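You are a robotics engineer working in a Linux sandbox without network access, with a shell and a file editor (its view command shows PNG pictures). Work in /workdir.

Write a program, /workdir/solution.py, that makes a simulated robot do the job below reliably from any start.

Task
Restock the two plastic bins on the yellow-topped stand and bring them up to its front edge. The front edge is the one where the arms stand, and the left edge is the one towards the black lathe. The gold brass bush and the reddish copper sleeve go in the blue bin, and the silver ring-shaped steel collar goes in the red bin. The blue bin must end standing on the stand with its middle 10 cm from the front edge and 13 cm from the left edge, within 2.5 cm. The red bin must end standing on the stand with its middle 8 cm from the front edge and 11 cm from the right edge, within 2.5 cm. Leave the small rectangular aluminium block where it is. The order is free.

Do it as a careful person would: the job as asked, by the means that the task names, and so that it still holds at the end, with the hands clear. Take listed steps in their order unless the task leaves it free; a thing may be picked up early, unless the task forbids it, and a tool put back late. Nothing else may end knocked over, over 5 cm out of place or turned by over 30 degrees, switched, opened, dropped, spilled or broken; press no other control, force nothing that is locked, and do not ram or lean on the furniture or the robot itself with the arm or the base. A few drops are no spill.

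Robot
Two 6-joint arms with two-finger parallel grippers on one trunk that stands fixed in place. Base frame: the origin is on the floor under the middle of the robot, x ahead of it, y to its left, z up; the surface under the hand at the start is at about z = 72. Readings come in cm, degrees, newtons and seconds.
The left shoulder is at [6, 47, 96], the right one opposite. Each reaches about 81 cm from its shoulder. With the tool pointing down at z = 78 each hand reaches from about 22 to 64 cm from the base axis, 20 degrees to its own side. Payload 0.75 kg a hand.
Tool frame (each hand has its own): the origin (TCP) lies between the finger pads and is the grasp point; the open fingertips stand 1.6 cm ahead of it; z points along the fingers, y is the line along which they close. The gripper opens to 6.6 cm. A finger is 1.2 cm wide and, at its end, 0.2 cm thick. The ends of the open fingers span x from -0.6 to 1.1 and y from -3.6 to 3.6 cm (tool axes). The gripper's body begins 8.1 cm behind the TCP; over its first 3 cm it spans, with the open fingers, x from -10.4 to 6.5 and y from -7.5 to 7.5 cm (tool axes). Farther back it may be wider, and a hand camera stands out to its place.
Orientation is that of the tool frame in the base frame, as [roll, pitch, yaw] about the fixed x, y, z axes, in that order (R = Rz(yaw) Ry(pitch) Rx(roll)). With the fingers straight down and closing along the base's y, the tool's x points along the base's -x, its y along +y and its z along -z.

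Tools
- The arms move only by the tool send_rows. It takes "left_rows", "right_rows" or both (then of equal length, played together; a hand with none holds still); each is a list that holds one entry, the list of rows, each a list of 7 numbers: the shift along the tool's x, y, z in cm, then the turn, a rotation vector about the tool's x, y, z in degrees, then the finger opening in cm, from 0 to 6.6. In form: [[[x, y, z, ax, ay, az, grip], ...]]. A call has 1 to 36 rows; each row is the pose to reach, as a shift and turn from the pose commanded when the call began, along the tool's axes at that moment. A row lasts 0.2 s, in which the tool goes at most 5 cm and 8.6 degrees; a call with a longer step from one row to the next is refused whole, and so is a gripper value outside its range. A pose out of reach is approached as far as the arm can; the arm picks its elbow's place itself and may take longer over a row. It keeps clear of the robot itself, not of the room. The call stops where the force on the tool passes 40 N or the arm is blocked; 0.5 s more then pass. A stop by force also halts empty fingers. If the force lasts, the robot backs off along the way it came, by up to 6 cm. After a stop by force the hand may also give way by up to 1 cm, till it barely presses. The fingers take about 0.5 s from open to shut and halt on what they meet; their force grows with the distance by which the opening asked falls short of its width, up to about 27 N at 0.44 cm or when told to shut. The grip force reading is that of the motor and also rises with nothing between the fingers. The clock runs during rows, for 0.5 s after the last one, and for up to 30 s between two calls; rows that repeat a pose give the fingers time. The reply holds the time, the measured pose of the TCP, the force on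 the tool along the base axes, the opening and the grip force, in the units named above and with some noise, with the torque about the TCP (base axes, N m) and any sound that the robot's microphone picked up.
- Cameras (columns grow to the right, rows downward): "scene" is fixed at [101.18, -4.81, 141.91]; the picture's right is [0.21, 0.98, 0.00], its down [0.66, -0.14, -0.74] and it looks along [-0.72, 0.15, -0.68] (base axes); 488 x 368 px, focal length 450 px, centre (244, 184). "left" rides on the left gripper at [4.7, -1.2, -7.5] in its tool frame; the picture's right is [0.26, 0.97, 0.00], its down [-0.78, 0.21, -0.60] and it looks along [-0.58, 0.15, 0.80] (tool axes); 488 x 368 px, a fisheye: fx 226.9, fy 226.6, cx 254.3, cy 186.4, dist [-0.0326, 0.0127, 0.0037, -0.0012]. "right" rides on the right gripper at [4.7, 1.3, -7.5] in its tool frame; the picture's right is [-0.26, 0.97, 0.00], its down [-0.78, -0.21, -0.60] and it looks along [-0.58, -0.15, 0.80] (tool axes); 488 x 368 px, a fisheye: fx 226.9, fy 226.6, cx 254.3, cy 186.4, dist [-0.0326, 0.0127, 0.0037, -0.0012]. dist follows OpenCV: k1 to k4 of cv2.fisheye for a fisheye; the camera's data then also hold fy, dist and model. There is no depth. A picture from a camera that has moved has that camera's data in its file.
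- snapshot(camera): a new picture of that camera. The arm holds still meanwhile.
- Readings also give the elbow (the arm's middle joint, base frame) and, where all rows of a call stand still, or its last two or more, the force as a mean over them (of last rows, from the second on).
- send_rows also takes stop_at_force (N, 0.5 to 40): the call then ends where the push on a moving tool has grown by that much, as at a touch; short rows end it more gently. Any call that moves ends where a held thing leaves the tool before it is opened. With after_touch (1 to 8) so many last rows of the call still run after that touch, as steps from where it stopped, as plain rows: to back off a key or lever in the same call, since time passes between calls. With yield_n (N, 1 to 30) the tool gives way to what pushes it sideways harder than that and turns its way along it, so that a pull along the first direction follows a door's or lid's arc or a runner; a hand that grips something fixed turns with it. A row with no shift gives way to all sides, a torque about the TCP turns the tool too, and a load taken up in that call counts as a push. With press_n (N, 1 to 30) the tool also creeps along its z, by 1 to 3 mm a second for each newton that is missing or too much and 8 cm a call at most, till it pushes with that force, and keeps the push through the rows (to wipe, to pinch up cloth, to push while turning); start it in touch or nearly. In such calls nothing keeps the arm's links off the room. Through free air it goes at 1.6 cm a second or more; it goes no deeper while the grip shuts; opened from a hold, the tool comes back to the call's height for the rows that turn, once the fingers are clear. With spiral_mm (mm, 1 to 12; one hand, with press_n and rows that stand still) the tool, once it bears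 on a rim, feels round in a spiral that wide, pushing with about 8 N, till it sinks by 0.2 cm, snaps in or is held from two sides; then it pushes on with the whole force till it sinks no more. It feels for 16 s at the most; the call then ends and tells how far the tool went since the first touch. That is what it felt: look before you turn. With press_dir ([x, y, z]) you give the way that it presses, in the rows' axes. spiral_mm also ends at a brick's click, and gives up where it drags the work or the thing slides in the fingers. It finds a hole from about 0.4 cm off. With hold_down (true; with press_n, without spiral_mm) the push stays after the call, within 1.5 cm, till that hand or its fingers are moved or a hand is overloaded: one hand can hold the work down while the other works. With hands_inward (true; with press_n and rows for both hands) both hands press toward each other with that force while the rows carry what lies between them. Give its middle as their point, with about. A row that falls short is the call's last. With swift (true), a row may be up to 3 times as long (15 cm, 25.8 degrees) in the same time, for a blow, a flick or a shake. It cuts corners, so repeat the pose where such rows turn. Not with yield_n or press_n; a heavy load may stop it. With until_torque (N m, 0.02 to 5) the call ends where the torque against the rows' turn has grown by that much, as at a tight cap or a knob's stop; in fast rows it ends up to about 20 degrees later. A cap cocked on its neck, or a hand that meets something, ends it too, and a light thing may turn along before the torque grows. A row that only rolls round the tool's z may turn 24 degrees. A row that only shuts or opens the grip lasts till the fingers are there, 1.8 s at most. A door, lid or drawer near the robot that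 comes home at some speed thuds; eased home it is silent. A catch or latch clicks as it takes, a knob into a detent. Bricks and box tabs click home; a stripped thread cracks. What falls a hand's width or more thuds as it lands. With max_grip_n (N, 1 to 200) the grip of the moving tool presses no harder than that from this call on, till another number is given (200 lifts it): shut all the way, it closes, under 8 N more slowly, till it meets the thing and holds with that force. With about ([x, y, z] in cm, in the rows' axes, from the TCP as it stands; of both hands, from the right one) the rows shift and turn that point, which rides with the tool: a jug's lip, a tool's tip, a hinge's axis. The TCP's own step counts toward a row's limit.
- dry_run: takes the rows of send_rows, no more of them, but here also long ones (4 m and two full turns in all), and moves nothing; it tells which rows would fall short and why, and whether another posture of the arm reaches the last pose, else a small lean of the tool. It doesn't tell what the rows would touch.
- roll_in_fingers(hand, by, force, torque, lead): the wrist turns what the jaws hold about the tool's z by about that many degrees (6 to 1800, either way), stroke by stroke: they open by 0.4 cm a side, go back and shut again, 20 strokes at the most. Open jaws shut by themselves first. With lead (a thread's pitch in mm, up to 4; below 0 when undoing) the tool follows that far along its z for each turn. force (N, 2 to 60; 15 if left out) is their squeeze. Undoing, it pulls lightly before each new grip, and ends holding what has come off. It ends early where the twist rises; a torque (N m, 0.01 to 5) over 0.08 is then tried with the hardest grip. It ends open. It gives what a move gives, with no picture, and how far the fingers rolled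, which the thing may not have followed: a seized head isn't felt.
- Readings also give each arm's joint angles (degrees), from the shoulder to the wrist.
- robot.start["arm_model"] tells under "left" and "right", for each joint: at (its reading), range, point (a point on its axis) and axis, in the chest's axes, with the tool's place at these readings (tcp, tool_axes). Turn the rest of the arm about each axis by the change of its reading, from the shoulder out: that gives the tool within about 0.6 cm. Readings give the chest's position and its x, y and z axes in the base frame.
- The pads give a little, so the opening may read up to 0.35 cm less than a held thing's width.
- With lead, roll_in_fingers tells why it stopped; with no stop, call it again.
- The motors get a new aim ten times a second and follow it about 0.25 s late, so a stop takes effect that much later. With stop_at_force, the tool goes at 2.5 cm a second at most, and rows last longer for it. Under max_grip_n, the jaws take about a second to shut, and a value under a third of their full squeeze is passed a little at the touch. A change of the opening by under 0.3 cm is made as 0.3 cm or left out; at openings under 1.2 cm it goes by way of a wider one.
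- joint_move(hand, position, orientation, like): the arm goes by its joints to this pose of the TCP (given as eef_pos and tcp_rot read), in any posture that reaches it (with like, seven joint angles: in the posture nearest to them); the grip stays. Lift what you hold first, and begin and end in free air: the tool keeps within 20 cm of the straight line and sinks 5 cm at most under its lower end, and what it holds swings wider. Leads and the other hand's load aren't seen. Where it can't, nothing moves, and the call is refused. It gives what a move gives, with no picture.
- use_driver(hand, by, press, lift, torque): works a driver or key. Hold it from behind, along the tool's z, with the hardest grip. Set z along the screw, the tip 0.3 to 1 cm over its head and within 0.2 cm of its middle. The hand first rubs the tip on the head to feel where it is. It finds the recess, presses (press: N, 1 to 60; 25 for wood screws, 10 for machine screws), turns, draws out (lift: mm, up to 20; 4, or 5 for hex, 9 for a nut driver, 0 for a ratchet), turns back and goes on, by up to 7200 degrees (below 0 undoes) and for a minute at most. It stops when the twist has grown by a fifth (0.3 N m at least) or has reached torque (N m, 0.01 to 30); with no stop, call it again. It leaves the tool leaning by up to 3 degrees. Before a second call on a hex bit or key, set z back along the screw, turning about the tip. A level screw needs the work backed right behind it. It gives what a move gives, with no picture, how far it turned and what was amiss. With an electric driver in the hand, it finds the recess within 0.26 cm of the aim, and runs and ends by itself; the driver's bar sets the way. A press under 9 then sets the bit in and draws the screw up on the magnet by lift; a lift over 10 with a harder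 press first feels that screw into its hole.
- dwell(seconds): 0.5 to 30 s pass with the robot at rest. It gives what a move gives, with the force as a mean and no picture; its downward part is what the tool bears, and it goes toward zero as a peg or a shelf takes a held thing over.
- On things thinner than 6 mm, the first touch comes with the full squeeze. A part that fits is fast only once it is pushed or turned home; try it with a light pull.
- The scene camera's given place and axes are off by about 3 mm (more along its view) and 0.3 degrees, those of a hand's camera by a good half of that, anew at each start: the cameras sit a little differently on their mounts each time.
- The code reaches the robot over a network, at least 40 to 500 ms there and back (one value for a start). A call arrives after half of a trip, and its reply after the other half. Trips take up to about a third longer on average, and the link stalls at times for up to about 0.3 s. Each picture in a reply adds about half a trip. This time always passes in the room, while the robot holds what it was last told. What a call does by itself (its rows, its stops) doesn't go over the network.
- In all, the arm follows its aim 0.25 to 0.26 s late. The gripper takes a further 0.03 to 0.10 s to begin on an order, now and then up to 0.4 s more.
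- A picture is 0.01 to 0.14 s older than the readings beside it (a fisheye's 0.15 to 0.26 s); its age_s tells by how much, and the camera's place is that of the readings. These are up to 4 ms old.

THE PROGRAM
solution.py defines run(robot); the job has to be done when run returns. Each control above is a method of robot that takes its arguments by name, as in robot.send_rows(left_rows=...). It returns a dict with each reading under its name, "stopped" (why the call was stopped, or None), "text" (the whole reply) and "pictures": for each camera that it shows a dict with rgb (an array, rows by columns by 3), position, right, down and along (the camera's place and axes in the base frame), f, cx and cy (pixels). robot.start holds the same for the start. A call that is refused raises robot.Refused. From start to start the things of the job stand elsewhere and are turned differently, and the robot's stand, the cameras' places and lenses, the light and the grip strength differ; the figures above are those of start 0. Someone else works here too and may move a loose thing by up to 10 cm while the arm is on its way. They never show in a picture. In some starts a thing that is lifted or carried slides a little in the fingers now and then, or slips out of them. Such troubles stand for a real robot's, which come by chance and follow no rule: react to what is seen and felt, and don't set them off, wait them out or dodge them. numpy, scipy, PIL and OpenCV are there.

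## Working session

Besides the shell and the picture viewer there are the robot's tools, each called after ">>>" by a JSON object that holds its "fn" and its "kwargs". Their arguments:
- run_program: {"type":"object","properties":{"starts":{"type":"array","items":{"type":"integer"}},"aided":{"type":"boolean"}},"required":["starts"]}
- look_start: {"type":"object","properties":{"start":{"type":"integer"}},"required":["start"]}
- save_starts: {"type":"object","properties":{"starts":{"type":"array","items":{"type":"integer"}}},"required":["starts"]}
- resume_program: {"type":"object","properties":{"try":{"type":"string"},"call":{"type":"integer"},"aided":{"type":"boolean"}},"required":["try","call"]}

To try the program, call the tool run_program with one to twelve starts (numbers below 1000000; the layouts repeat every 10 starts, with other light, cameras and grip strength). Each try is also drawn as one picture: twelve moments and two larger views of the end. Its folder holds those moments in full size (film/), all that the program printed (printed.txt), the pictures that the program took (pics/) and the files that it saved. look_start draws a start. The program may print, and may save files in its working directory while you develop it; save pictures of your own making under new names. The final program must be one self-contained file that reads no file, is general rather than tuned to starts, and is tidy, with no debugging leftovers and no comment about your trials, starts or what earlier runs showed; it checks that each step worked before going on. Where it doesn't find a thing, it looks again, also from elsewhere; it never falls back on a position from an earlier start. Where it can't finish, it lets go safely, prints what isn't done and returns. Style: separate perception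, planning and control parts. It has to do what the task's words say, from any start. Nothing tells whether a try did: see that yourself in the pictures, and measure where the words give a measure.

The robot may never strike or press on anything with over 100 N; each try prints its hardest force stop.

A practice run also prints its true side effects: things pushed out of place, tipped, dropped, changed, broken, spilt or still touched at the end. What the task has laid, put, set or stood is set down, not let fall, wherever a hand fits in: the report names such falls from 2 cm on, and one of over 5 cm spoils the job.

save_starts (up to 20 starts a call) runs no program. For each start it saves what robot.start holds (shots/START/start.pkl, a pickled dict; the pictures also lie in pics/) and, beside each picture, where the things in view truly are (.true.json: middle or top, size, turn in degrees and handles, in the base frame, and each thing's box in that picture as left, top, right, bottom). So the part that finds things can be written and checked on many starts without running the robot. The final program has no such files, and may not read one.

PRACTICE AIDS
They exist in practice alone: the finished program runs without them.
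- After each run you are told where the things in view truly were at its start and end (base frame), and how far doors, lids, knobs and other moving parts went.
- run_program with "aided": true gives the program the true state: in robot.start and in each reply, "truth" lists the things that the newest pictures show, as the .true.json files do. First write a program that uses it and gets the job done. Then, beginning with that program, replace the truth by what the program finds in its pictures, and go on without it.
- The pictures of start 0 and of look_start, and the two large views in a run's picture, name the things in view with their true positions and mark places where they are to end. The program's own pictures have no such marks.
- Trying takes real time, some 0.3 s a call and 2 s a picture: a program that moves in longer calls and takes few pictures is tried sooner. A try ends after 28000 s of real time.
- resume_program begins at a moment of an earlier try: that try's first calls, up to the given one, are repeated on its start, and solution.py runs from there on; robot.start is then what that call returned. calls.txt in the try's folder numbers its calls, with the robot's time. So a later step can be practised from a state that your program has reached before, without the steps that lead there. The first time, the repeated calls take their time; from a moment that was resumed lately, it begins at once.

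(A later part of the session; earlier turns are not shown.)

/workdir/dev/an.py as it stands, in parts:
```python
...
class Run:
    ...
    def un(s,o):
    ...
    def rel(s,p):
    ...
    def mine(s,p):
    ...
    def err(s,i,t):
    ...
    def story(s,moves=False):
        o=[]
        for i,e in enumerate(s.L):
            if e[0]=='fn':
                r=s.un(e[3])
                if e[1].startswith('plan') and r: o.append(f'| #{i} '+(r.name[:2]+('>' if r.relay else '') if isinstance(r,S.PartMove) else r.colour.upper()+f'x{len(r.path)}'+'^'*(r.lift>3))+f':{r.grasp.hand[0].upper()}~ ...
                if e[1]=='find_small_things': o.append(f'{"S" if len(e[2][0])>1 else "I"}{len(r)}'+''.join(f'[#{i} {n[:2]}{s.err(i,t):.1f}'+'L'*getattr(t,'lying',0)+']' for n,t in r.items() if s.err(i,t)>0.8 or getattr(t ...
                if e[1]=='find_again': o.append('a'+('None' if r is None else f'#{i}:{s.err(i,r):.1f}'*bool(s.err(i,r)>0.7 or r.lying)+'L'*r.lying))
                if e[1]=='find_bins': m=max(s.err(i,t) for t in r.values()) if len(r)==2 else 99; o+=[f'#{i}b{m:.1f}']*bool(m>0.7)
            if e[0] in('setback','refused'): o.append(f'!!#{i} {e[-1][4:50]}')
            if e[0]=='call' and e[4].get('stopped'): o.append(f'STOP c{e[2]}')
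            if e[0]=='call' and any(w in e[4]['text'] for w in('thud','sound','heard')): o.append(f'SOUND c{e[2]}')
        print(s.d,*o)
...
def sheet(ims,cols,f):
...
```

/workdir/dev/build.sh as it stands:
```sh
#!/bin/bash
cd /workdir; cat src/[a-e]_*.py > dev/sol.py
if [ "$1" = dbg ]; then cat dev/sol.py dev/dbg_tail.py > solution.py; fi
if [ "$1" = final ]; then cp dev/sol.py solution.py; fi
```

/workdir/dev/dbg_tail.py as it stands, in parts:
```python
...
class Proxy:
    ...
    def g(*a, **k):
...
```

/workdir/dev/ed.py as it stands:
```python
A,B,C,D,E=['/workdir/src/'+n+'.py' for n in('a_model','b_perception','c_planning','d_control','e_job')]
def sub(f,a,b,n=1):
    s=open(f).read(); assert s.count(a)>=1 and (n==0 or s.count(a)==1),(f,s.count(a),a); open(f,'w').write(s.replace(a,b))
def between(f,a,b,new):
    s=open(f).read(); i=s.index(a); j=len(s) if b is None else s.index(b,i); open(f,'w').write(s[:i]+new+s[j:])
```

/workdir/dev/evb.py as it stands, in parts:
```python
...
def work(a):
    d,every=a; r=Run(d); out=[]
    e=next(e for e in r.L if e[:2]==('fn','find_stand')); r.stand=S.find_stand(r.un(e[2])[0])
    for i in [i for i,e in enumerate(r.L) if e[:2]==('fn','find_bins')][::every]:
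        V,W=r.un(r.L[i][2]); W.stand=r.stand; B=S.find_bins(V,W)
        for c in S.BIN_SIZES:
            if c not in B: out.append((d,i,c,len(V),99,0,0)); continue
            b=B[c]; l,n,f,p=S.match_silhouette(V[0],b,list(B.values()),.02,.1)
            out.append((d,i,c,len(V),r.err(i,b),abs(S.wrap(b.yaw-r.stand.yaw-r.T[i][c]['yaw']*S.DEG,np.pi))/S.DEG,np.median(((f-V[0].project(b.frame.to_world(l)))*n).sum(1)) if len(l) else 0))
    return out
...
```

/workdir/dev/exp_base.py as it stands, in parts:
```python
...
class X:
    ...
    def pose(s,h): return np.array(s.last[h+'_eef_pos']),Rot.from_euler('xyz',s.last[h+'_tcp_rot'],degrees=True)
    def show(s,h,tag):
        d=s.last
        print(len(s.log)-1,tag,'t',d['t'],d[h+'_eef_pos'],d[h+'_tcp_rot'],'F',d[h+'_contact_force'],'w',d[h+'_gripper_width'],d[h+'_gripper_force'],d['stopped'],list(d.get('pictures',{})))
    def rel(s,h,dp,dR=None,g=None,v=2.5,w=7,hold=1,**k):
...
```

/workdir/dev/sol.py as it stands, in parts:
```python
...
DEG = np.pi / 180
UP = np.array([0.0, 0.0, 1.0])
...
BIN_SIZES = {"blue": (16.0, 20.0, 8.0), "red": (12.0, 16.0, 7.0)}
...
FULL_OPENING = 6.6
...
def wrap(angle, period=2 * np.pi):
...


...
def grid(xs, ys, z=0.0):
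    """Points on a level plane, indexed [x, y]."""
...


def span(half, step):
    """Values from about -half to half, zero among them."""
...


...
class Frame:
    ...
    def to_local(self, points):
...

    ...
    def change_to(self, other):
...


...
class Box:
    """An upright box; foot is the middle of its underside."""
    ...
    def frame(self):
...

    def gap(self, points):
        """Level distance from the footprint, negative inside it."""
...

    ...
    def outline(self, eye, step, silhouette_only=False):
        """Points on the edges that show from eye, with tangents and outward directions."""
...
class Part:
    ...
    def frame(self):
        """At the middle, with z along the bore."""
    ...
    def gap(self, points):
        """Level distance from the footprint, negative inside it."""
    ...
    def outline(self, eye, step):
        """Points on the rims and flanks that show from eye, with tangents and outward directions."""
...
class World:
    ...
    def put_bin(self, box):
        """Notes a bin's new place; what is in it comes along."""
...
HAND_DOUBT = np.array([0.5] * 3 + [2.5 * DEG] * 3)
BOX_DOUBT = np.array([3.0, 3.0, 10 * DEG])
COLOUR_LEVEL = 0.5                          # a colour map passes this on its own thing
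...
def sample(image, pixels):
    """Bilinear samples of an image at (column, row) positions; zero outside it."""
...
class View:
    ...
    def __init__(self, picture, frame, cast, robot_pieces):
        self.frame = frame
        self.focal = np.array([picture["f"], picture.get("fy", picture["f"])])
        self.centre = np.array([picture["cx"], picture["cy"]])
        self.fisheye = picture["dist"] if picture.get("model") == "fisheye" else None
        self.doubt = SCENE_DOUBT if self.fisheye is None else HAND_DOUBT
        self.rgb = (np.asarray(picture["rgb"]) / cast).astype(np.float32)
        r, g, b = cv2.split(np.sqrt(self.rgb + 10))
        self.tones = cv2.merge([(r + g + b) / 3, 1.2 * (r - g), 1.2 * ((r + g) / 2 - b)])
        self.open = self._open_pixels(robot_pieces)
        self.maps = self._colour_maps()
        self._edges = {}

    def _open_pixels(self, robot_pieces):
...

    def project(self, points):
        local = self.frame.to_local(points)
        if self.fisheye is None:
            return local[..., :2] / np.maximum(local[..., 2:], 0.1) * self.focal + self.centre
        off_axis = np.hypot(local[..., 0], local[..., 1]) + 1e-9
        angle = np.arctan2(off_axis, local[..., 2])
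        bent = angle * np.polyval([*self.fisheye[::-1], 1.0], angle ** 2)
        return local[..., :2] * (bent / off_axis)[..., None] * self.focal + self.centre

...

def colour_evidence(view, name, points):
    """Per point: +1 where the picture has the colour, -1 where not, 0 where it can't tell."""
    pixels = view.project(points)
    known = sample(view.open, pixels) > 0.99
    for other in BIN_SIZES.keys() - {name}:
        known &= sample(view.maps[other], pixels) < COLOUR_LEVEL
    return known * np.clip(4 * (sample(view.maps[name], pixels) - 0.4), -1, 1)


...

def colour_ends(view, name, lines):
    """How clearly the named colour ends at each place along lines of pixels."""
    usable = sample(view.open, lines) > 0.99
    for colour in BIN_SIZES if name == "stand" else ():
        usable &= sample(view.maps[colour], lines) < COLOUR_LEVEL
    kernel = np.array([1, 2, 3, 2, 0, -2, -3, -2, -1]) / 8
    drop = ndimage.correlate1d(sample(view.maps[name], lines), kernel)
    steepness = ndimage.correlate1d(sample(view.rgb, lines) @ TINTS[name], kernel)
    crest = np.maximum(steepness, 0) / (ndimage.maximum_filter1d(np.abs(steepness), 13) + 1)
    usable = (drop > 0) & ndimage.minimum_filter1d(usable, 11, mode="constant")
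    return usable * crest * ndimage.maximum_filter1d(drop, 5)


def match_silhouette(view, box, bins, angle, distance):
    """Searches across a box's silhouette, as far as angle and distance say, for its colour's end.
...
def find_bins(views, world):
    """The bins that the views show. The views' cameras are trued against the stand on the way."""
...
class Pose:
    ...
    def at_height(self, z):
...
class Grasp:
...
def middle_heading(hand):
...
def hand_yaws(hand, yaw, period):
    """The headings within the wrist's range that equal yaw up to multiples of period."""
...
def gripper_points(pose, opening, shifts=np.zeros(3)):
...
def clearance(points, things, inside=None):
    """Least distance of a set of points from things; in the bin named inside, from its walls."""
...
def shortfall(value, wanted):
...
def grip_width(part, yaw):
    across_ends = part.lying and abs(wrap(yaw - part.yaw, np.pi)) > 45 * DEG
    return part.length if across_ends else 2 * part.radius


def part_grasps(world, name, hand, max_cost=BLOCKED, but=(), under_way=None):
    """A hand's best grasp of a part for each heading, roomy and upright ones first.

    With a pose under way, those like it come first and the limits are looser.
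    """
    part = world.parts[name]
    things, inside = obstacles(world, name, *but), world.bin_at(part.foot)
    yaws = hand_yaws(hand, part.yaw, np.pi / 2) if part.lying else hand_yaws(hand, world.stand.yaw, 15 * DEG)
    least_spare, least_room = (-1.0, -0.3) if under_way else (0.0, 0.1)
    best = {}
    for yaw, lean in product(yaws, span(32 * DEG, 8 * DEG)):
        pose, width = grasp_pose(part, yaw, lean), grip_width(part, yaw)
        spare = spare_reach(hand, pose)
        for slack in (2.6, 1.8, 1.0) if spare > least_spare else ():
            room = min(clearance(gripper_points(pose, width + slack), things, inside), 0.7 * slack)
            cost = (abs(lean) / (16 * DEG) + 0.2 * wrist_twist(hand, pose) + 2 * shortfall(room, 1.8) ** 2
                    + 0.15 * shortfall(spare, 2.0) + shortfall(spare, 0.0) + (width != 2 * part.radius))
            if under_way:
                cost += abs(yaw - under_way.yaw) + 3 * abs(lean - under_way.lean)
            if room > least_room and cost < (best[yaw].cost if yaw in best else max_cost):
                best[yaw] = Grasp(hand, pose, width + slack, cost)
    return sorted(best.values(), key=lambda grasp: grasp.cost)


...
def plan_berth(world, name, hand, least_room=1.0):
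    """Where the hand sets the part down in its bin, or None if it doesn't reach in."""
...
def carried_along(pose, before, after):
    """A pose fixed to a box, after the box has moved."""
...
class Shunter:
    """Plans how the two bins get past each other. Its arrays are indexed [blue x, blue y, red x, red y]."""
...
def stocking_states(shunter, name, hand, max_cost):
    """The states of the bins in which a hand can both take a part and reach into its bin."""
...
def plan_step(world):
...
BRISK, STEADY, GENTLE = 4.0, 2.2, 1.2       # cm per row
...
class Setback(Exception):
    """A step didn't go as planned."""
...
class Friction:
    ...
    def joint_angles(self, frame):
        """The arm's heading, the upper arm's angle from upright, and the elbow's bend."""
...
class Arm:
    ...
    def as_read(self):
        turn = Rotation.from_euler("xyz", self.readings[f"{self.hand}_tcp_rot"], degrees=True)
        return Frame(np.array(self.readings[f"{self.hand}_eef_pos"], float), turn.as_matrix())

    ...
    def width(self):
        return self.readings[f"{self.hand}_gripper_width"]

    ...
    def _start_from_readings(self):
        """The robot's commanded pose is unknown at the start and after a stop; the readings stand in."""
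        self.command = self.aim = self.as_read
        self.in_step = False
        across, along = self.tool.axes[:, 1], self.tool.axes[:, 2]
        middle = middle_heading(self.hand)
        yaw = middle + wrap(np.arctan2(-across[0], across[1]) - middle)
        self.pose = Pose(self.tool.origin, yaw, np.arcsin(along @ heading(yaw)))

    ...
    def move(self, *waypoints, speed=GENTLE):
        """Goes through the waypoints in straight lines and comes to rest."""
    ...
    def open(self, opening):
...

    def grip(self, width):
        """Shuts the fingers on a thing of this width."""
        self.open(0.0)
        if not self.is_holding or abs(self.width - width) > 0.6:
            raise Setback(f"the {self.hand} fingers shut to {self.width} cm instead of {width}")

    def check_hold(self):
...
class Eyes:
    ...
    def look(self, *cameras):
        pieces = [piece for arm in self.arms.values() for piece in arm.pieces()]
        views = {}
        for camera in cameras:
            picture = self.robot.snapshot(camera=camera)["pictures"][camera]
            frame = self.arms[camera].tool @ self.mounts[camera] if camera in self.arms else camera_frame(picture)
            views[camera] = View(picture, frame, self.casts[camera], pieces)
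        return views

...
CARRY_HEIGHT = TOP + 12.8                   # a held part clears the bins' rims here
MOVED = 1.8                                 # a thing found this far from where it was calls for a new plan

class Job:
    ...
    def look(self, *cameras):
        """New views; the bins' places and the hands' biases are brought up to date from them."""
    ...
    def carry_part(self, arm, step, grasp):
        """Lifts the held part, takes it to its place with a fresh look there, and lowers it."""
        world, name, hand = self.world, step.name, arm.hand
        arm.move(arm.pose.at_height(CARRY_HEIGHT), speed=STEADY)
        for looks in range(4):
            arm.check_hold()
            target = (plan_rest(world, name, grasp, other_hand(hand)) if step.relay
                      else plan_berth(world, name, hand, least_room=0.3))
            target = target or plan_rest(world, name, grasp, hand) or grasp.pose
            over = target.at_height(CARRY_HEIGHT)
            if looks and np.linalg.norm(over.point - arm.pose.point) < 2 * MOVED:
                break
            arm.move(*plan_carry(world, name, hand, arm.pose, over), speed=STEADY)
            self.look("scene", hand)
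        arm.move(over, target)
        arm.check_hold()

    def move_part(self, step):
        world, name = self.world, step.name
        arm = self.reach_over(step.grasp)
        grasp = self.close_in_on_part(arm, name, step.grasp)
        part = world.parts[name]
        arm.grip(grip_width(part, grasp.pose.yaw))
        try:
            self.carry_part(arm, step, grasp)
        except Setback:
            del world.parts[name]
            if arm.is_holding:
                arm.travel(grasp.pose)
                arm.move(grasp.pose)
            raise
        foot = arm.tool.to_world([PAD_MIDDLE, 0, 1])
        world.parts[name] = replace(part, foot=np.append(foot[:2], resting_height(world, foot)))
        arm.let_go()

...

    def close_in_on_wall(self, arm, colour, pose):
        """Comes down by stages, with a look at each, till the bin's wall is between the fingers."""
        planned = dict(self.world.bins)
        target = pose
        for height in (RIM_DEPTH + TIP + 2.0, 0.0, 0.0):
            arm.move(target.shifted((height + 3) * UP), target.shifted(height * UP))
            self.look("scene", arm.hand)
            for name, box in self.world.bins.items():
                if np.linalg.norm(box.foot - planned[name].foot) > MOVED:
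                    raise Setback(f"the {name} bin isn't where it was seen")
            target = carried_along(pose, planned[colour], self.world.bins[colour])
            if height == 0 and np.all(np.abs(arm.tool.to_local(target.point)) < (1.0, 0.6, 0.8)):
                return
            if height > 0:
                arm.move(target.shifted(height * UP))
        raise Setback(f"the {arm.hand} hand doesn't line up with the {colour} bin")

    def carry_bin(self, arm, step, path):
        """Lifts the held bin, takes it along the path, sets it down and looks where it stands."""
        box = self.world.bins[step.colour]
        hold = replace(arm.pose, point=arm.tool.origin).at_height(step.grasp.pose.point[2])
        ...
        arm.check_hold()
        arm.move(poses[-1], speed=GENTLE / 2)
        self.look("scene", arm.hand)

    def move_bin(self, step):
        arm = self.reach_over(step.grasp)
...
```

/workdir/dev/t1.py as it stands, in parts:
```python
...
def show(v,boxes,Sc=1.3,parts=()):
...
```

```bash
cd /workdir && python dev/an.py '006*' | sed 's/ a a a S4//g; s/ S4 |/ |/g; s/ c1[0-9].0//g' | cut -c1-900
```

```text
006_start10 | #21 st:L~16 c1.2 a a a STOP c21 !!#50 left arm was stopped: stopped in row 5 (left h | #69 st:L~16 c1.1 | #125 BLUEx1:R~0 | #184 co:L~0 c0.0 #196b99.0 | #240 BLUEx2:R~0 S3 | #299 br:L~0 c0.1 a a a STOP c137 !!#328 left arm was stopped: stopped in row 5 (left h S3[#346 br0.0L] | #347 br:L~8 c1.3 a#361:0.4L a#367:0.6L a#374:0.2L a S3 | #410 BLUEx2:L~0 S4[#468 br0.1L] | #469 REDx4:L~0 S4[#527 br0.1L] I2 I2
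006_start11 | #21 st:L~0 c0.1 | #77 BLUEx2:L~0 | #136 co:L~0 c0.0 | #192 BLUEx1:L~0 | #251 br:L~0 c0.0 | #307 BLUEx2:L~0 | #366 REDx3:L~0 | #425 BLUEx1:L~0 S4 I2 I2
006_start12 | #21 br:R~0 c0.1 | #77 st:L~32 c2.0 a aNone !!#98 steel collar isn't where it was seen | #114 st:L~32 c2.3 a | #176 BLUEx1:R~0 | #235 co:R~8 c0.5 | #291 BLUEx2:R~0 | #350 REDx4:L~12 | #409 BLUEx1:L~0 S4 I3 I1
006_start13 | #21 br:R~0 c0.0 | #77 st:L~8 c0.5 | #133 co:R~16 c1.0 a a a#159:0.6L a STOP c70 !!#169 right arm was stopped: stopped in row 5 (right S4[#187 co0.0L] | #188 co:R~8 c1.8 a#202:0.1L a#208:0.2L a#214:0.2L S4[#243 co0.1L] | #244 BLUEx2:R~0 S4[#302 co2.1L] | #303 REDx3:L~12 S4[#361 co0.1L] | #362 BLUEx1:L~0 #403b2.8 !!#420 left arm didn't get where it was sent !!#429 left arm didn't get where it was sent !!#433 left arm didn't get where it was sent !!#437 left arm didn't get where it was sent !!#441 left arm didn't get where it was sent !!#445 left arm didn't get where it was sent !!#449 left arm didn't get where it was sent !!#453 left arm didn't get where it was sent !!#459 left arm didn't get where it was sent
006_start14 | #21 REDx1:L~0 #50b99.0 | #80 st:L~24 c1.5 a aNone !!#101 steel collar isn't where it was seen | #117 st>:R~0 c0.0 | #173 st:L~0 c0.1 a a a #209b99.0 | #229 BLUEx1:R~22 | #288 co:R~24 c1.5 | #344 BLUEx2:R~0 | #403 br:L~0 c0.0 | #459 BLUEx3:L~0 | #518 REDx3:L~12 | #577 BLUEx1:L~0 #599b1.2 #606b99.0 #618b99.0 S4 I3 I2
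006_start15 | #21 co:R~0 c0.0 a a a a STOP c23 SOUND c23 !!#56 right arm was stopped: stopped in row 6 (right S4[#74 co0.1L] | #75 br:R~16 c1.0[#130 co0.1L] | #131 REDx1:L~0 S4[#189 co0.1L] | #190 st:L~32 c2.2 a aNone !!#211 steel collar isn't where it was seen S4[#226 co0.1L] | #227 st:L~24 c1.7[#282 co0.1L] I2[#294 co0.1L] I2 !!#306 copper sleeve isn't in the blue bin, the blue  S4[#319 co0.1L] I2[#331 co0.1L] I2 !!#343 copper sleeve isn't in the blue bin, the blue  S4[#356 co0.1L] I1 I2 !!#380 copper sleeve isn't in the blue bin, the blue  S4[#393 co0.1L] I2[#405 co0.0L] I2 !!#417 copper sleeve isn't in the blue bin, the blue  S4[#430 co0.4L] I2[#442 co0.1L] I2 !!#454 copper sleeve isn't in the blue bin, the blue  S4[#467 co0.1L] I2[#479 co18.1L] I2 !!#491 copper sleeve isn't in the blue bin, the blue  S4[#504 co0.1L] I2[#516 co0.1L] I2 !!#528 copper sleeve isn't in the blue bin, the 
006_start16 S4[#20 bl0.9] | #21 br:R~8 c0.5 | #77 BLUEx1:R~0 | #136 co:R~24 c1.8 | #192 REDx2:L~0 | #251 st:L~24 c1.5 | #307 REDx2:R~22 #360b0.7 | #378 BLUEx3:R~0 | #437 REDx1:R~0 S4 I2 I2
006_start17 | #21 st:L~0 c0.0 a a a S3 | #77 BLUEx3:R~12 | #136 br:L~0 c0.1 | #192 BLUEx2:L~0 | #251 co:L~-16 c1.9 | #308 BLUEx1:L~0 S3 | #367 REDx4:L~0 | #426 BLUEx1:L~0 #448b1.5 #455b1.4 #467b2.7 S4 I2 I2
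006_start18 | #21 st:L~0 c0.3 | #77 BLUEx1:R~12 | #136 co:R~16 c1.3 | #192 BLUEx1:R~0 | #251 br:R~24 c1.8 | #307 REDx3:L~0 | #378 BLUEx3:L~12 | #449 REDx1:L~0 S4 I3 I2
006_start19 | #21 co:R~16 c1.1 | #77 st:L~-16 c1.3 | #133 BLUEx1:R~0 | #192 br:L~0 c0.0 | #248 BLUEx2:L~0 | #307 REDx3:L~12 S4 I2 I2
006_start6 S3 | #34 br:R~8 c0.5 a | #96 BLUEx1:R~0 | #155 co:R~32 c2.0 | #211 REDx2:L~0 | #270 st:L~24 c1.5 | #326 REDx2:R~12 | #385 BLUEx3:R~0 | #444 REDx1:R~0 S4 I2 I2
006_start9 | #21 co:R~16 c1.1 a | #83 st:L~-16 c1.3 | #139 BLUEx1:R~0 | #198 br:L~0 c0.0 | #254 BLUEx2:L~0 | #313 REDx4:L~0 S4 I2 I2
```

View /workdir/runs/006_start13/film.png

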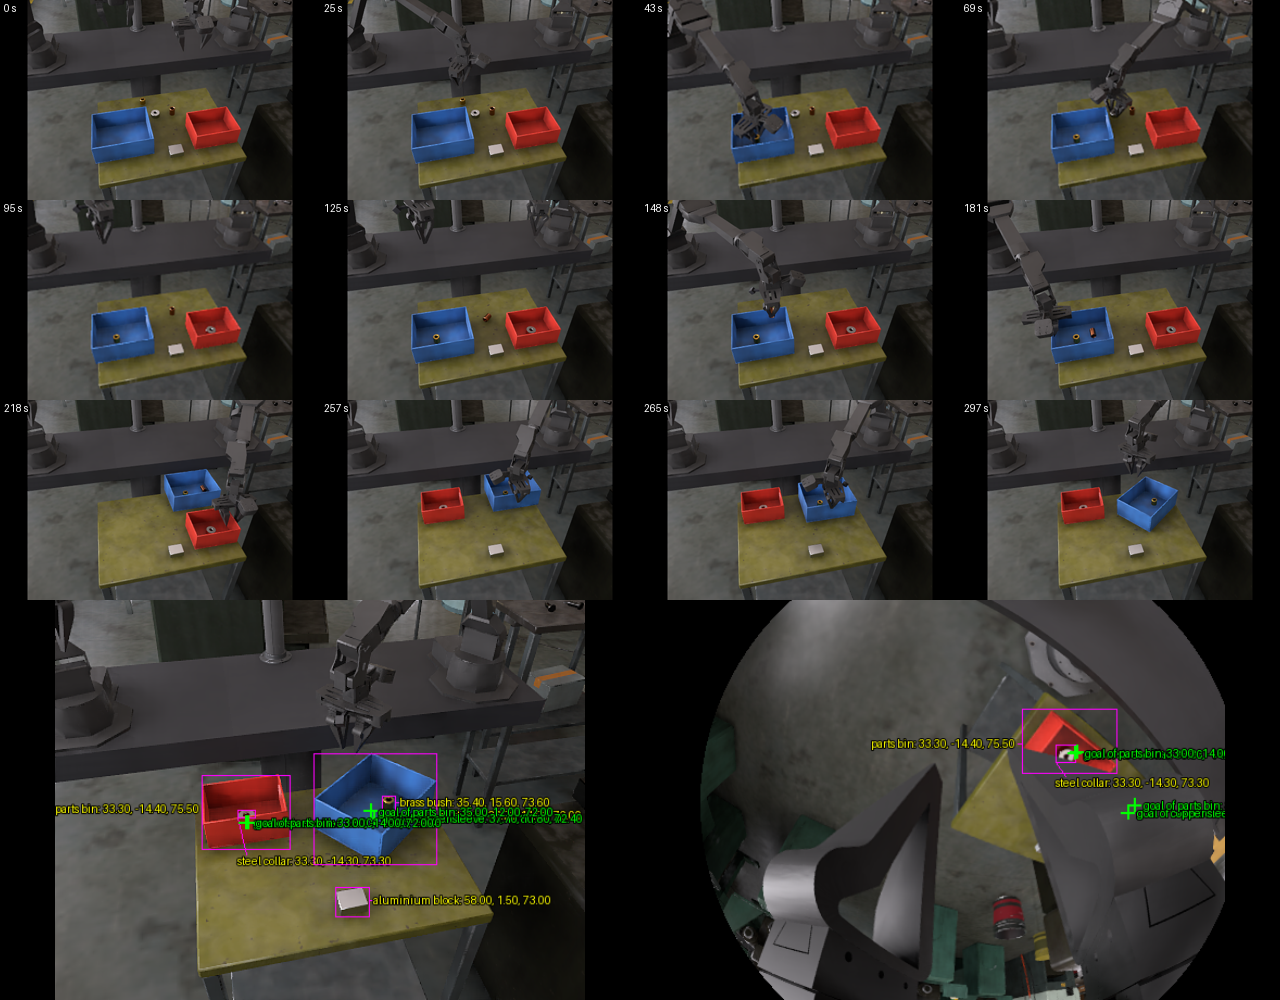

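```bash
cd /workdir/dev && cat > tail.py <<'E'
from an import *
r=Run(sys.argv[1]); a,b=map(int,sys.argv[2:4]); f=lambda x,p=1:np.array2string(np.array(x,float),precision=p,sign='-').replace('  ',' ')
for i in range(a,min(b,len(r.L))):
    e=r.L[i]
    if e[0]=='call' and e[1]!='snapshot':
        h=e[3].get('hand') or list(e[3])[0][:-5]; d=e[4]; print(i,'c%d'%e[2],h[0],list(e[3].values())[0],f(d[h+'_eef_pos']),f(d[h+'_tcp_rot'],0),'F',f(d[h+'_contact_force'],0),'w',d[h+'_gripper_width'],d[h+'_gripper_force'],(d['stopped'] or '')[:60])
    if e[:2]==('fn','find_bins'): print(i,*[f"{c} {f(r.rel(x.foot)[:2])} {x.yaw/S.DEG:.0f} true {r.T[i][c]['centre']} {r.T[i][c]['yaw']}" for c,x in r.un(e[3]).items()])
    if e[0]=='bias' and len(sys.argv)>4: print('   bias',*[f(b/[1,1,1,S.DEG,S.DEG,S.DEG]) for b,_ in e[1].values()])
    if e[0] in('setback','refused'): print(i,e[1:])
E
python tail.py 006_start13 363 430 b
```

```text
363 c152 r 10 [ 28.9 -40.2 110.3] [-178.  0. -138.] F [12. 4. 7.] w 2.95 0.1 
365 c153 l 2 [ 41.2 16.7 108.7] [-179.  0.  75.] F [ 0. -1. -8.] w 3.05 0.1 
366 c154 l 8 [37.8 15.5 86.6] [-179.  0.  90.] F [ 3. -2. 6.] w 3.05 0.1 
368 c155 l 5 [37.7 15.4 83.3] [-179.  0.  90.] F [ 2. -2. 6.] w 3.05 0.0 
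374 blue [29.8 15.7] 2 true [29.8, 15.7, 76.0] 1.0 red [ 33.2 -14.3] -1 true [33.3, -14.4, 75.5] 0.0
   bias [-0.4 0.3 -0.0 0.4 -0.7 0.2]
376 c158 l 2 [37.5 15.4 83.2] [-179.  0.  91.] F [ 12. -12. -4.] w 3.05 0.1 
378 c159 l 7 [37.4 15.5 77.9] [-179.  0.  91.] F [-1. 1. 5.] w 3.05 0.0 
384 blue [29.7 15.7] 2 true [29.8, 15.7, 76.0] 1.0 red [ 33.2 -14.4] 0 true [33.3, -14.4, 75.5] 0.0
   bias [-0.4 0.3 -0.1 0.6 -0.5 0.3]
386 c162 l 2 [37.4 15.5 77.8] [-179.  0.  91.] F [ 3. -3. 6.] w 0.36 29.1 
391 blue [29.6 15.7] 1 true [29.6, 15.7, 76.0] 1.0 red [ 33.2 -14.4] 0 true [33.3, -14.4, 75.5] 0.0
   bias [-0.4 0.3 -0.0 0.8 -0.5 -0.0]
393 c165 l 3 [37.4 15.3 79.0] [-179.  0.  91.] F [ 1. -0. -13.] w 0.36 29.2 
395 c166 l 5 [42.9 11.4 79.4] [-179.  0.  90.] F [-13. 13.  2.] w 0.36 28.6 
397 c167 l 4 [43.3 11.1 79.4] [180.  1. 90.] F [ 3. -3. 21.] w 0.36 28.9 
403 blue [33.4 9.7] -91 true [35.5, 11.6, 76.0] 0.0 red [ 33.2 -14.4] 0 true [33.3, -14.4, 75.5] 0.0
   bias [-0.4 0.3 0.0 0.8 -0.6 -0.3]
405 c170 l 3 [43.7 10.7 80.1] [-180.  1.  90.] F [-11. 10. -2.] w 0.36 28.9 
407 c171 l 13 [36.6 1.6 79.4] [180.  1.  2.] F [-10. 14.  4.] w 0.36 28.7 
409 c172 l 4 [36.8 1.3 79.3] [179.  0.  1.] F [ 4. -7. 20.] w 0.36 28.9 
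415 blue [37.2 9.2] -88 true [37.2, 9.1, 76.0] -88.0 red [ 33.2 -14.4] -0 true [33.3, -14.4, 75.5] 0.0
   bias [-0.4 0.0 0.0 0.5 -0.8 -0.2]
417 c175 l 3 [36.9 1.1 79.3] [180.  1.  1.] F [-10. 17.  3.] w 0.36 28.4 
419 c176 l 14 [31.1 7.7 79.3] [180.  1. -51.] F [ 9. -13. -6.] w 0.36 29.6 
420 ("the left arm didn't get where it was sent",)
422 c177 l 2 [31.2 7.3 79.2] [179. -1. -52.] F [ 7. -8. 4.] w 0.36 29.1 
424 c178 l 2 [31.2 7.3 79.2] [179. -1. -51.] F [-0. 1. 1.] w 2.95 0.1 
425 c179 l 6 [31.1 7.2 89.0] [179. -2. -52.] F [ 0. 0. -8.] w 2.95 0.0 
427 c180 l left [31.3 7.3 88.8] [179. -2. -52.] F [-9. 13. -1.] w 2.95 0.0 
428 c181 l 33 [31.3 7.3 88.8] [179. -2. -52.] F [-4. 6. 1.] w 2.95 0.0 
429 ("the left arm didn't get where it was sent",)
```

```bash
cd /workdir/dev && python - <<'X'
from ed import *
between(B,"def colour_evidence(","def colour_ends(",'''def footprints(views, name, size, foot_z, yaws):
    """For each yaw, the place of a box whose footprint the named colour fills best in all views."""
    step = 0.5
    cells = grid(np.arange(5, 90, step), np.arange(-55, 55, step), foot_z)
    evidence = np.zeros(cells.shape[:2], np.float32)
    for view in views:
        layers = sample(view.evidence[name], view.project([cells + UP * share * size[2] for share in (0.1, 0.5, 0.9)]))
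        evidence += np.where(layers.min(axis=0) < 0, layers.min(axis=0), layers.mean(axis=0))
    reach = span(np.hypot(*size[:2]) / 2 + 1, step)
    for yaw in yaws:
        inside = np.clip(0.5 - Box(name, size, np.zeros(3), yaw).gap(grid(reach, reach)) / step, 0, 1)
        fill = cv2.filter2D(evidence, -1, inside / inside.sum(), borderType=cv2.BORDER_CONSTANT)
        if fill.max() > 0.1:
            yield Box(name, size, cells.reshape(-1, 3)[fill.argmax()], yaw)


def explained(views, box):
    """The share of its colour in each picture that a box covers, less what it covers wrongly, summed."""
    total = 0.0
    for view in views:
        points = box.outline(view.frame.origin, 1.0)[0]
        points = points[view.frame.to_local(points)[:, 2] > 0]
        if len(points) > 2:
            evidence, covered = view.evidence[box.name], np.zeros_like(view.open)
            cv2.fillConvexPoly(covered, cv2.convexHull(view.project(points).astype(np.int32)), 1.0)
            total += max(np.sum(evidence * covered) / (np.sum(evidence > 0) + 2000), -1.0)
    return total


def locate_box(views, name, size, foot_z, yaws, expected=None):
    """Coarse pose of a coloured box, or None; the expected pose holds unless another is clearly better."""
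    boxes = [*footprints(views, name, size, foot_z, yaws), *filter(None, [expected])]
    return max(boxes, key=lambda box: explained(views, box) + 0.15 * (box is expected), default=None)


''')
sub(B,'''        self._edges = {}
''','''        self.evidence = {name: self._evidence(name) for name in self.maps}
        self._edges = {}
''')
sub(B,'''    def project(self, points):''','''    def _evidence(self, name):
        """Per pixel: +1 where the picture has the colour, -1 where not, 0 where it can't tell."""
        known = self.open.copy()
        for other in BIN_SIZES.keys() - {name}:
            known *= self.maps[other] < COLOUR_LEVEL
        return known * np.clip(4 * (self.maps[name] - 0.4), -1, 1)

    def project(self, points):''')
sub(B,"BOX_DOUBT = np.array([3.0, 3.0, 10 * DEG])","BOX_DOUBT = np.array([2.0, 2.0, 6 * DEG])")
sub(D,'''        middle = middle_heading(self.hand)
        yaw = middle + wrap(np.arctan2(-across[0], across[1]) - middle)
''','''        arm_heading = self.friction.joint_angles(self.as_read)[0]
        yaw = arm_heading + wrap(np.arctan2(-across[0], across[1]) - arm_heading)
''')
sub(C,'''    across_ends = part.lying and abs(wrap(yaw - part.yaw, np.pi)) > 45 * DEG
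    return part.length if across_ends else 2 * part.radius
''','''    skew = part.lying * (yaw - part.yaw)
    return 2 * part.radius * abs(np.cos(skew)) + part.length * abs(np.sin(skew))
''')
sub(C,'''    yaws = hand_yaws(hand, part.yaw, np.pi / 2) if part.lying else hand_yaws(hand, world.stand.yaw, 15 * DEG)
''','''    yaws = hand_yaws(hand, part.yaw if part.lying else world.stand.yaw, 15 * DEG)
''')
sub(C,''' + shortfall(spare, 0.0) + (width != 2 * part.radius))''',''' + shortfall(spare, 0.0)
                    + part.lying * (np.sin(yaw - part.yaw) ** 2 + 2 * np.sin(2 * (yaw - part.yaw)) ** 2))''')
sub(C,"Grasp(hand, pose, width + slack, cost)","Grasp(hand, pose, min(width + slack, FULL_OPENING), cost)")
sub(D,'''    def grip(self, width):
        """Shuts the fingers on a thing of this width."""
        self.open(0.0)
        if not self.is_holding or abs(self.width - width) > 0.6:
            raise Setback(f"the {self.hand} fingers shut to {self.width} cm instead of {width}")
''','''    def grip(self, *widths):
        """Shuts the fingers on a thing that has one of these widths, or one in between."""
        self.open(0.0)
        if not (self.is_holding and min(widths) - 0.6 < self.width < max(widths) + 0.6):
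            raise Setback(f"the {self.hand} fingers got no proper hold")
''')
sub(E,"arm.grip(grip_width(part, grasp.pose.yaw))","arm.grip(*(grip_width(part, grasp.pose.yaw + turn) for turn in span(45 * DEG, 15 * DEG)))")
sub(E,"arm.move(arm.pose.at_height(CARRY_HEIGHT), speed=STEADY)","arm.move(arm.pose.at_height(CARRY_HEIGHT))")
sub(E,'''        arm.move(poses[-1], speed=GENTLE / 2)
        self.look("scene", arm.hand)
''','''        arm.move(poses[-1], speed=GENTLE / 2)
        self.world.put_bin(replace(box, foot=path[-1], yaw=step.yaw))
        self.check_bins(arm)
''')
sub(E,'''    def close_in_on_wall(''','''    def check_bins(self, arm):
        """Looks whether the bins stand about where they are thought to."""
        expected = list(self.world.bins.values())
        self.look("scene", arm.hand)
        for box in expected:
            change = box.frame.change_to(self.world.bins[box.name].frame)
            if np.linalg.norm(change[:3]) > MOVED or np.linalg.norm(change[3:]) > TURNED:
                raise Setback(f"the {box.name} bin isn't where it was expected")

    def close_in_on_wall(''')
sub(E,'''            self.look("scene", arm.hand)
            for name, box in self.world.bins.items():
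                if np.linalg.norm(box.foot - planned[name].foot) > MOVED:
                    raise Setback(f"the {name} bin isn't where it was seen")
            target = carried_along(pose, planned[colour], self.world.bins[colour])
''','''            self.check_bins(arm)
            target = carried_along(pose, planned, self.world.bins[colour])
''')
sub(E,'''        planned = dict(self.world.bins)
        target = pose
''','''        planned, target = self.world.bins[colour], pose
''')
sub(E,'''            self.look("scene", arm.hand)
            for path in''','''            self.check_bins(arm)
            for path in''')
sub(E,"MOVED = 1.8                                 # a thing found this far from where it was calls for a new plan","MOVED, TURNED = 1.8, 12 * DEG               # a thing found this far off calls for a new plan")
X
./build.sh dbg; export OMP_NUM_THREADS=1 OPENBLAS_NUM_THREADS=1
python - <<'X'
from ed import *
sub('evb.py',"W.stand=r.stand; B=","""W.stand=r.stand; rng=np.random.default_rng(i)
        if min(r.R[i][h+'_gripper_width'] for h in S.SIDES)<1 and 'nopredict' not in sys.argv:
            for c,b in W.bins.items():
                if r.err(i,b)>2: W.bins[c]=replace(b,foot=r.mine(np.r_[r.T[i][c]['centre'][:2]+rng.normal(0,.6,2),72]),yaw=(r.T[i][c]['yaw']+rng.normal(0,2))*S.DEG)
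        B=""")
X
time python evb.py '006*' 1; cat > /tmp/b.py <<'E'
import sys; sys.path.insert(0,'/workdir/dev')
from an import *
r=Run('006_start15'); W=r.un(r.L[283][2])[0]; print(W.parts['copper sleeve'],S.plan_step(W))
for d,i in(('006_start10',50),('006_start10',328),('006_start13',169),('006_start15',56)):
    r=Run(d)
    for e in [e for e in r.L[i-5:i] if e[0]=='call']:
        h=list(e[3])[0][:-5]; print(d,e[3],e[4][h+'_eef_pos'],e[4][h+'_gripper_width'])
    print('   ',[(n,r.T[i][n]['centre'],r.T[i+19][n]['centre']) for n in S.PART_SIZES if r.T[i][n]['centre']!=r.T[i+19][n]['centre']])
E
python /tmp/b.py
```

```text
 blue 428 pos [ 0.10  0.19  0.28  0.48] yaw [ 0.19  0.73  1.18] grow px [-0.05  0.07  0.21]
 red 428 pos [ 0.12  0.25  0.40  2.69] yaw [ 0.25  0.81  3.15] grow px [-0.10  0.00  0.18]
    [('006_start17', 467, 'red', 2.7), ('006_start17', 455, 'red', 1.5), ('006_start14', 606, 'red', 1.2), ('006_start14', 599, 'red', 1.1)]
Part(name='copper sleeve', foot=array([44.84, -6.49, 72.00]), yaw=np.float64(2.2689280275926285), lying=True) None
006_start10 {'left_rows': 2} [30.56, -11.56, 73.94] 3.44
006_start10 {'left_rows': 6} [30.79, -11.78, 84.62] 0.0
    []
006_start10 {'left_rows': 2} [43.55, 9.31, 73.91] 2.33
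006_start10 {'left_rows': 6} [43.32, 9.43, 83.57] 0.0
    []
006_start13 {'right_rows': 2} [39.39, 5.27, 74.27] 2.04
006_start13 {'right_rows': 6} [39.37, 5.02, 83.88] 0.0
    []
006_start15 {'right_rows': 2} [32.56, -3.9, 73.81] 2.04
006_start15 {'right_rows': 6} [32.45, -4.26, 84.7] 0.0
    [('copper sleeve', [47.5, -4.5, 73.1], [45.3, -6.5, 73.1])]
real	1m26.433s
user	2m47.212s
sys	0m0.710s
```

```bash
cd /workdir/dev && cat > /tmp/b.py <<'E'
import sys; sys.path.insert(0,'/workdir/dev')
from an import *
r=Run('006_start15'); W=r.un(r.L[283][2])[0]; n='copper sleeve'
print({c:b.foot for c,b in W.bins.items()},W.block.foot)
for h in S.SIDES:
    for but in ((),('blue','red')): print(h,but,[(round(g.pose.yaw/S.DEG),round(g.pose.lean/S.DEG),round(float(g.cost),1),round(float(S.clearance(S.gripper_points(g.pose,S.grip_width(W.parts[n],g.pose.yaw)+1),W.bins.values())),1)) for g in S.part_grasps(W,n,h,but=but)])
for m in S.CAREFUL+S.BOLD:
    sh=S.Shunter(W,*m); st=S.stocking_states(sh,n,'right',S.BLOCKED); print(m,st.sum(),[(c,g.hand,g.cost) for c,g,s,_ in sh.options if np.ravel_multi_index(sh.start,sh.apart.shape) in s])
print(S.plan_berth(W,n,'right'),S.plan_berth(W,n,'right',.3))
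for d in sorted(glob.glob('/workdir/runs/006*')):
    r=Run(d.split('/')[-1]); M=[e for e in r.L if e[0]=='move']
    print(r.d,*[('B' if a[3]['origin'][2]>76 else 'p')+'%+.1f'%(a[5]['origin'][2]-a[3]['origin'][2]) for a,b in zip(M,M[1:]) if a[8]==0 and b[8]>0 and a[3]['origin'][2]<80])
ims=[]
for d,i in(('006_start17',448),('006_start17',467),('006_start14',599)):
    r=Run(d); e=r.L[i]
    V,W=r.un(e[2]); B=S.find_bins(V,W)
    for v in V:
        im=show(v,[W.stand,*B.values()],1.1)
        for b in [W.stand,*B.values()]:
            for uv in S.match_silhouette(v,b,list(B.values()),0.02,0.1)[2]: cv2.circle(im,tuple(np.round(uv*1.1-.5).astype(int)),1,(0,255,255),-1)
        ims.append(im)
sheet(ims[::2],3,'a.png')
E
python /tmp/b.py
```

```text
{'blue': array([ 57.01, -12.72,  72.00]), 'red': array([ 48.08,  11.43,  72.00])} [ 65.58   2.01  72.00]
left () [(-50, 32, 3.0, 1.1), (-35, 32, 3.6, 1.1), (-20, 32, 4.2, 1.5), (-65, 24, 6.4, 0.4)]
left ('blue', 'red') [(-50, 24, 1.8, 1.3), (-65, 24, 2.4, 0.4), (-35, 32, 2.6, 1.1), (-80, 32, 3.9, 0.0), (-20, 32, 4.1, 1.5)]
right () [(-35, 24, 2.6, 1.8), (145, -24, 2.6, 1.8), (-20, 16, 3.0, 1.9), (25, 24, 3.0, 2.3), (10, 8, 3.0, 1.7), (40, 32, 3.1, 2.2), (160, -16, 3.1, 1.9), (-5, 8, 3.2, 2.2), (130, -24, 3.4, 1.3), (-50, 24, 3.4, 1.3), (55, 32, 5.9, 1.0), (70, 24, 9.5, 0.1)]
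right ('blue', 'red') [(130, 0, 0.3, -0.3), (-50, 0, 0.3, -0.3), (115, 0, 0.8, -0.3), (-35, 0, 0.8, -0.3), (145, 0, 0.9, -0.3), (-65, 0, 1.0, -0.3), (40, 0, 1.1, -0.3), (55, 0, 1.5, -0.4), (25, 0, 1.5, -0.1), (100, 0, 2.0, -0.3), (-20, 0, 2.0, 0.2), (160, 0, 2.1, 0.2), (70, 0, 2.4, -0.6), (10, 0, 2.4, 0.8), (85, 0, 2.7, -0.4), (-5, 0, 2.7, 1.3)]
(1.7, False) 639 [('blue', 'right', np.int64(10)), ('blue', 'right', np.int64(11)), ('blue', 'right', np.int64(13)), ('blue', 'right', np.int64(17)), ('blue', 'right', np.int64(11)), ('blue', 'right', np.int64(12)), ('blue', 'right', np.int64(14)), ('blue', 'right', np.int64(18)), ('red', 'left', np.int64(11)), ('red', 'left', np.int64(13)), ('red', 'left', np.int64(17)), ('red', 'left', np.int64(11)), ('red', 'left', np.int64(12)), ('red', 'left', np.int64(14)), ('red', 'left', np.int64(18)), ('red', 'left', np.int64(10)), ('red', 'left', np.int64(11)), ('red', 'left', np.int64(13)), ('red', 'left', np.int64(17)), ('red', 'left', np.int64(12)), ('red', 'left', np.int64(14)), ('red', 'left', np.int64(18))]
(1.2, False) 639 [('blue', 'right', np.int64(10)), ('blue', 'right', np.int64(11)), ('blue', 'right', np.int64(13)), ('blue', 'right', np.int64(17)), ('blue', 'right', np.int64(11)), ('blue', 'right', np.int64(12)), ('blue', 'right', np.int64(14)), ('blue', 'right', np.int64(18)), ('red', 'left', np.int64(11)), ('red', 'left', np.int64(13)), ('red', 'left', np.int64(17)), ('red', 'left', np.int64(11)), ('red', 'left', np.int64(12)), ('red', 'left', np.int64(14)), ('red', 'left', np.int64(18)), ('red', 'left', np.int64(10)), ('red', 'left', np.int64(11)), ('red', 'left', np.int64(13)), ('red', 'left', np.int64(17)), ('red', 'left', np.int64(12)), ('red', 'left', np.int64(14)), ('red', 'left', np.int64(18))]
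(1.5, True) 639 [('blue', 'right', np.int64(10)), ('blue', 'right', np.int64(11)), ('blue', 'right', np.int64(13)), ('blue', 'right', np.int64(17)), ('blue', 'right', np.int64(11)), ('blue', 'right', np.int64(12)), ('blue', 'right', np.int64(14)), ('blue', 'right', np.int64(18)), ('red', 'left', np.int64(11)), ('red', 'left', np.int64(13)), ('red', 'left', np.int64(17)), ('red', 'left', np.int64(11)), ('red', 'left', np.int64(12)), ('red', 'left', np.int64(14)), ('red', 'left', np.int64(18)), ('red', 'left', np.int64(10)), ('red', 'left', np.int64(11)), ('red', 'left', np.int64(13)), ('red', 'left', np.int64(17)), ('red', 'left', np.int64(12)), ('red', 'left', np.int64(14)), ('red', 'left', np.int64(18))]
(0.6, True) 639 [('blue', 'right', np.int64(10)), ('blue', 'right', np.int64(11)), ('blue', 'right', np.int64(13)), ('blue', 'right', np.int64(17)), ('blue', 'right', np.int64(11)), ('blue', 'right', np.int64(12)), ('blue', 'right', np.int64(14)), ('blue', 'right', np.int64(18)), ('red', 'left', np.int64(11)), ('red', 'left', np.int64(13)), ('red', 'left', np.int64(17)), ('red', 'left', np.int64(11)), ('red', 'left', np.int64(12)), ('red', 'left', np.int64(14)), ('red', 'left', np.int64(18)), ('red', 'left', np.int64(10)), ('red', 'left', np.int64(11)), ('red', 'left', np.int64(13)), ('red', 'left', np.int64(17)), ('red', 'left', np.int64(12)), ('red', 'left', np.int64(14)), ('red', 'left', np.int64(18))]
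None Pose(point=array([ 53.11, -12.11,  74.78]), yaw=np.float64(-0.00155237299835298), lean=0.0)
006_start10 p+0.0 B+1.3 p-0.2 B-0.3 p-0.1 B-0.1 B+0.1
006_start11 p-0.3 B-0.1 p+0.1 B-0.2 p-0.0 B+0.1 B-0.2 B+0.0
006_start12 p-0.4 p+0.8 B-0.2 p-0.1 B+0.2 B-0.2 B+0.1
006_start13 p-0.1 p-0.0 p-0.1 B+0.5 B+1.3 B+1.2
006_start14 B+0.4 p-0.3 p-0.1 B-0.3 p+0.2 B+0.1 p-0.0 B+0.0 B+0.0 B+1.4
006_start15 p+0.1 B-0.2 p+0.5
006_start16 p+0.2 B-0.1 p+0.1 B-0.1 p+0.1 B+0.1 B+0.0 B+0.1
006_start17 p-0.1 B-0.1 p+0.2 B-0.0 p+0.2 B-0.1 B+0.1 B+0.1
006_start18 p-0.2 B-0.2 p+0.2 B-0.0 p+0.3 B-0.1 B+0.0 B+0.2
006_start19 p+0.2 p+0.2 B-0.0 p-0.1 B+0.1 B+0.1
006_start6 p-0.1 B-0.1 p+0.2 B-0.2 p+0.5 B+0.1 B+0.1 B+0.2
006_start9 p+0.2 p+0.2 B+0.1 p+0.1 B+0.2 B+0.1
```

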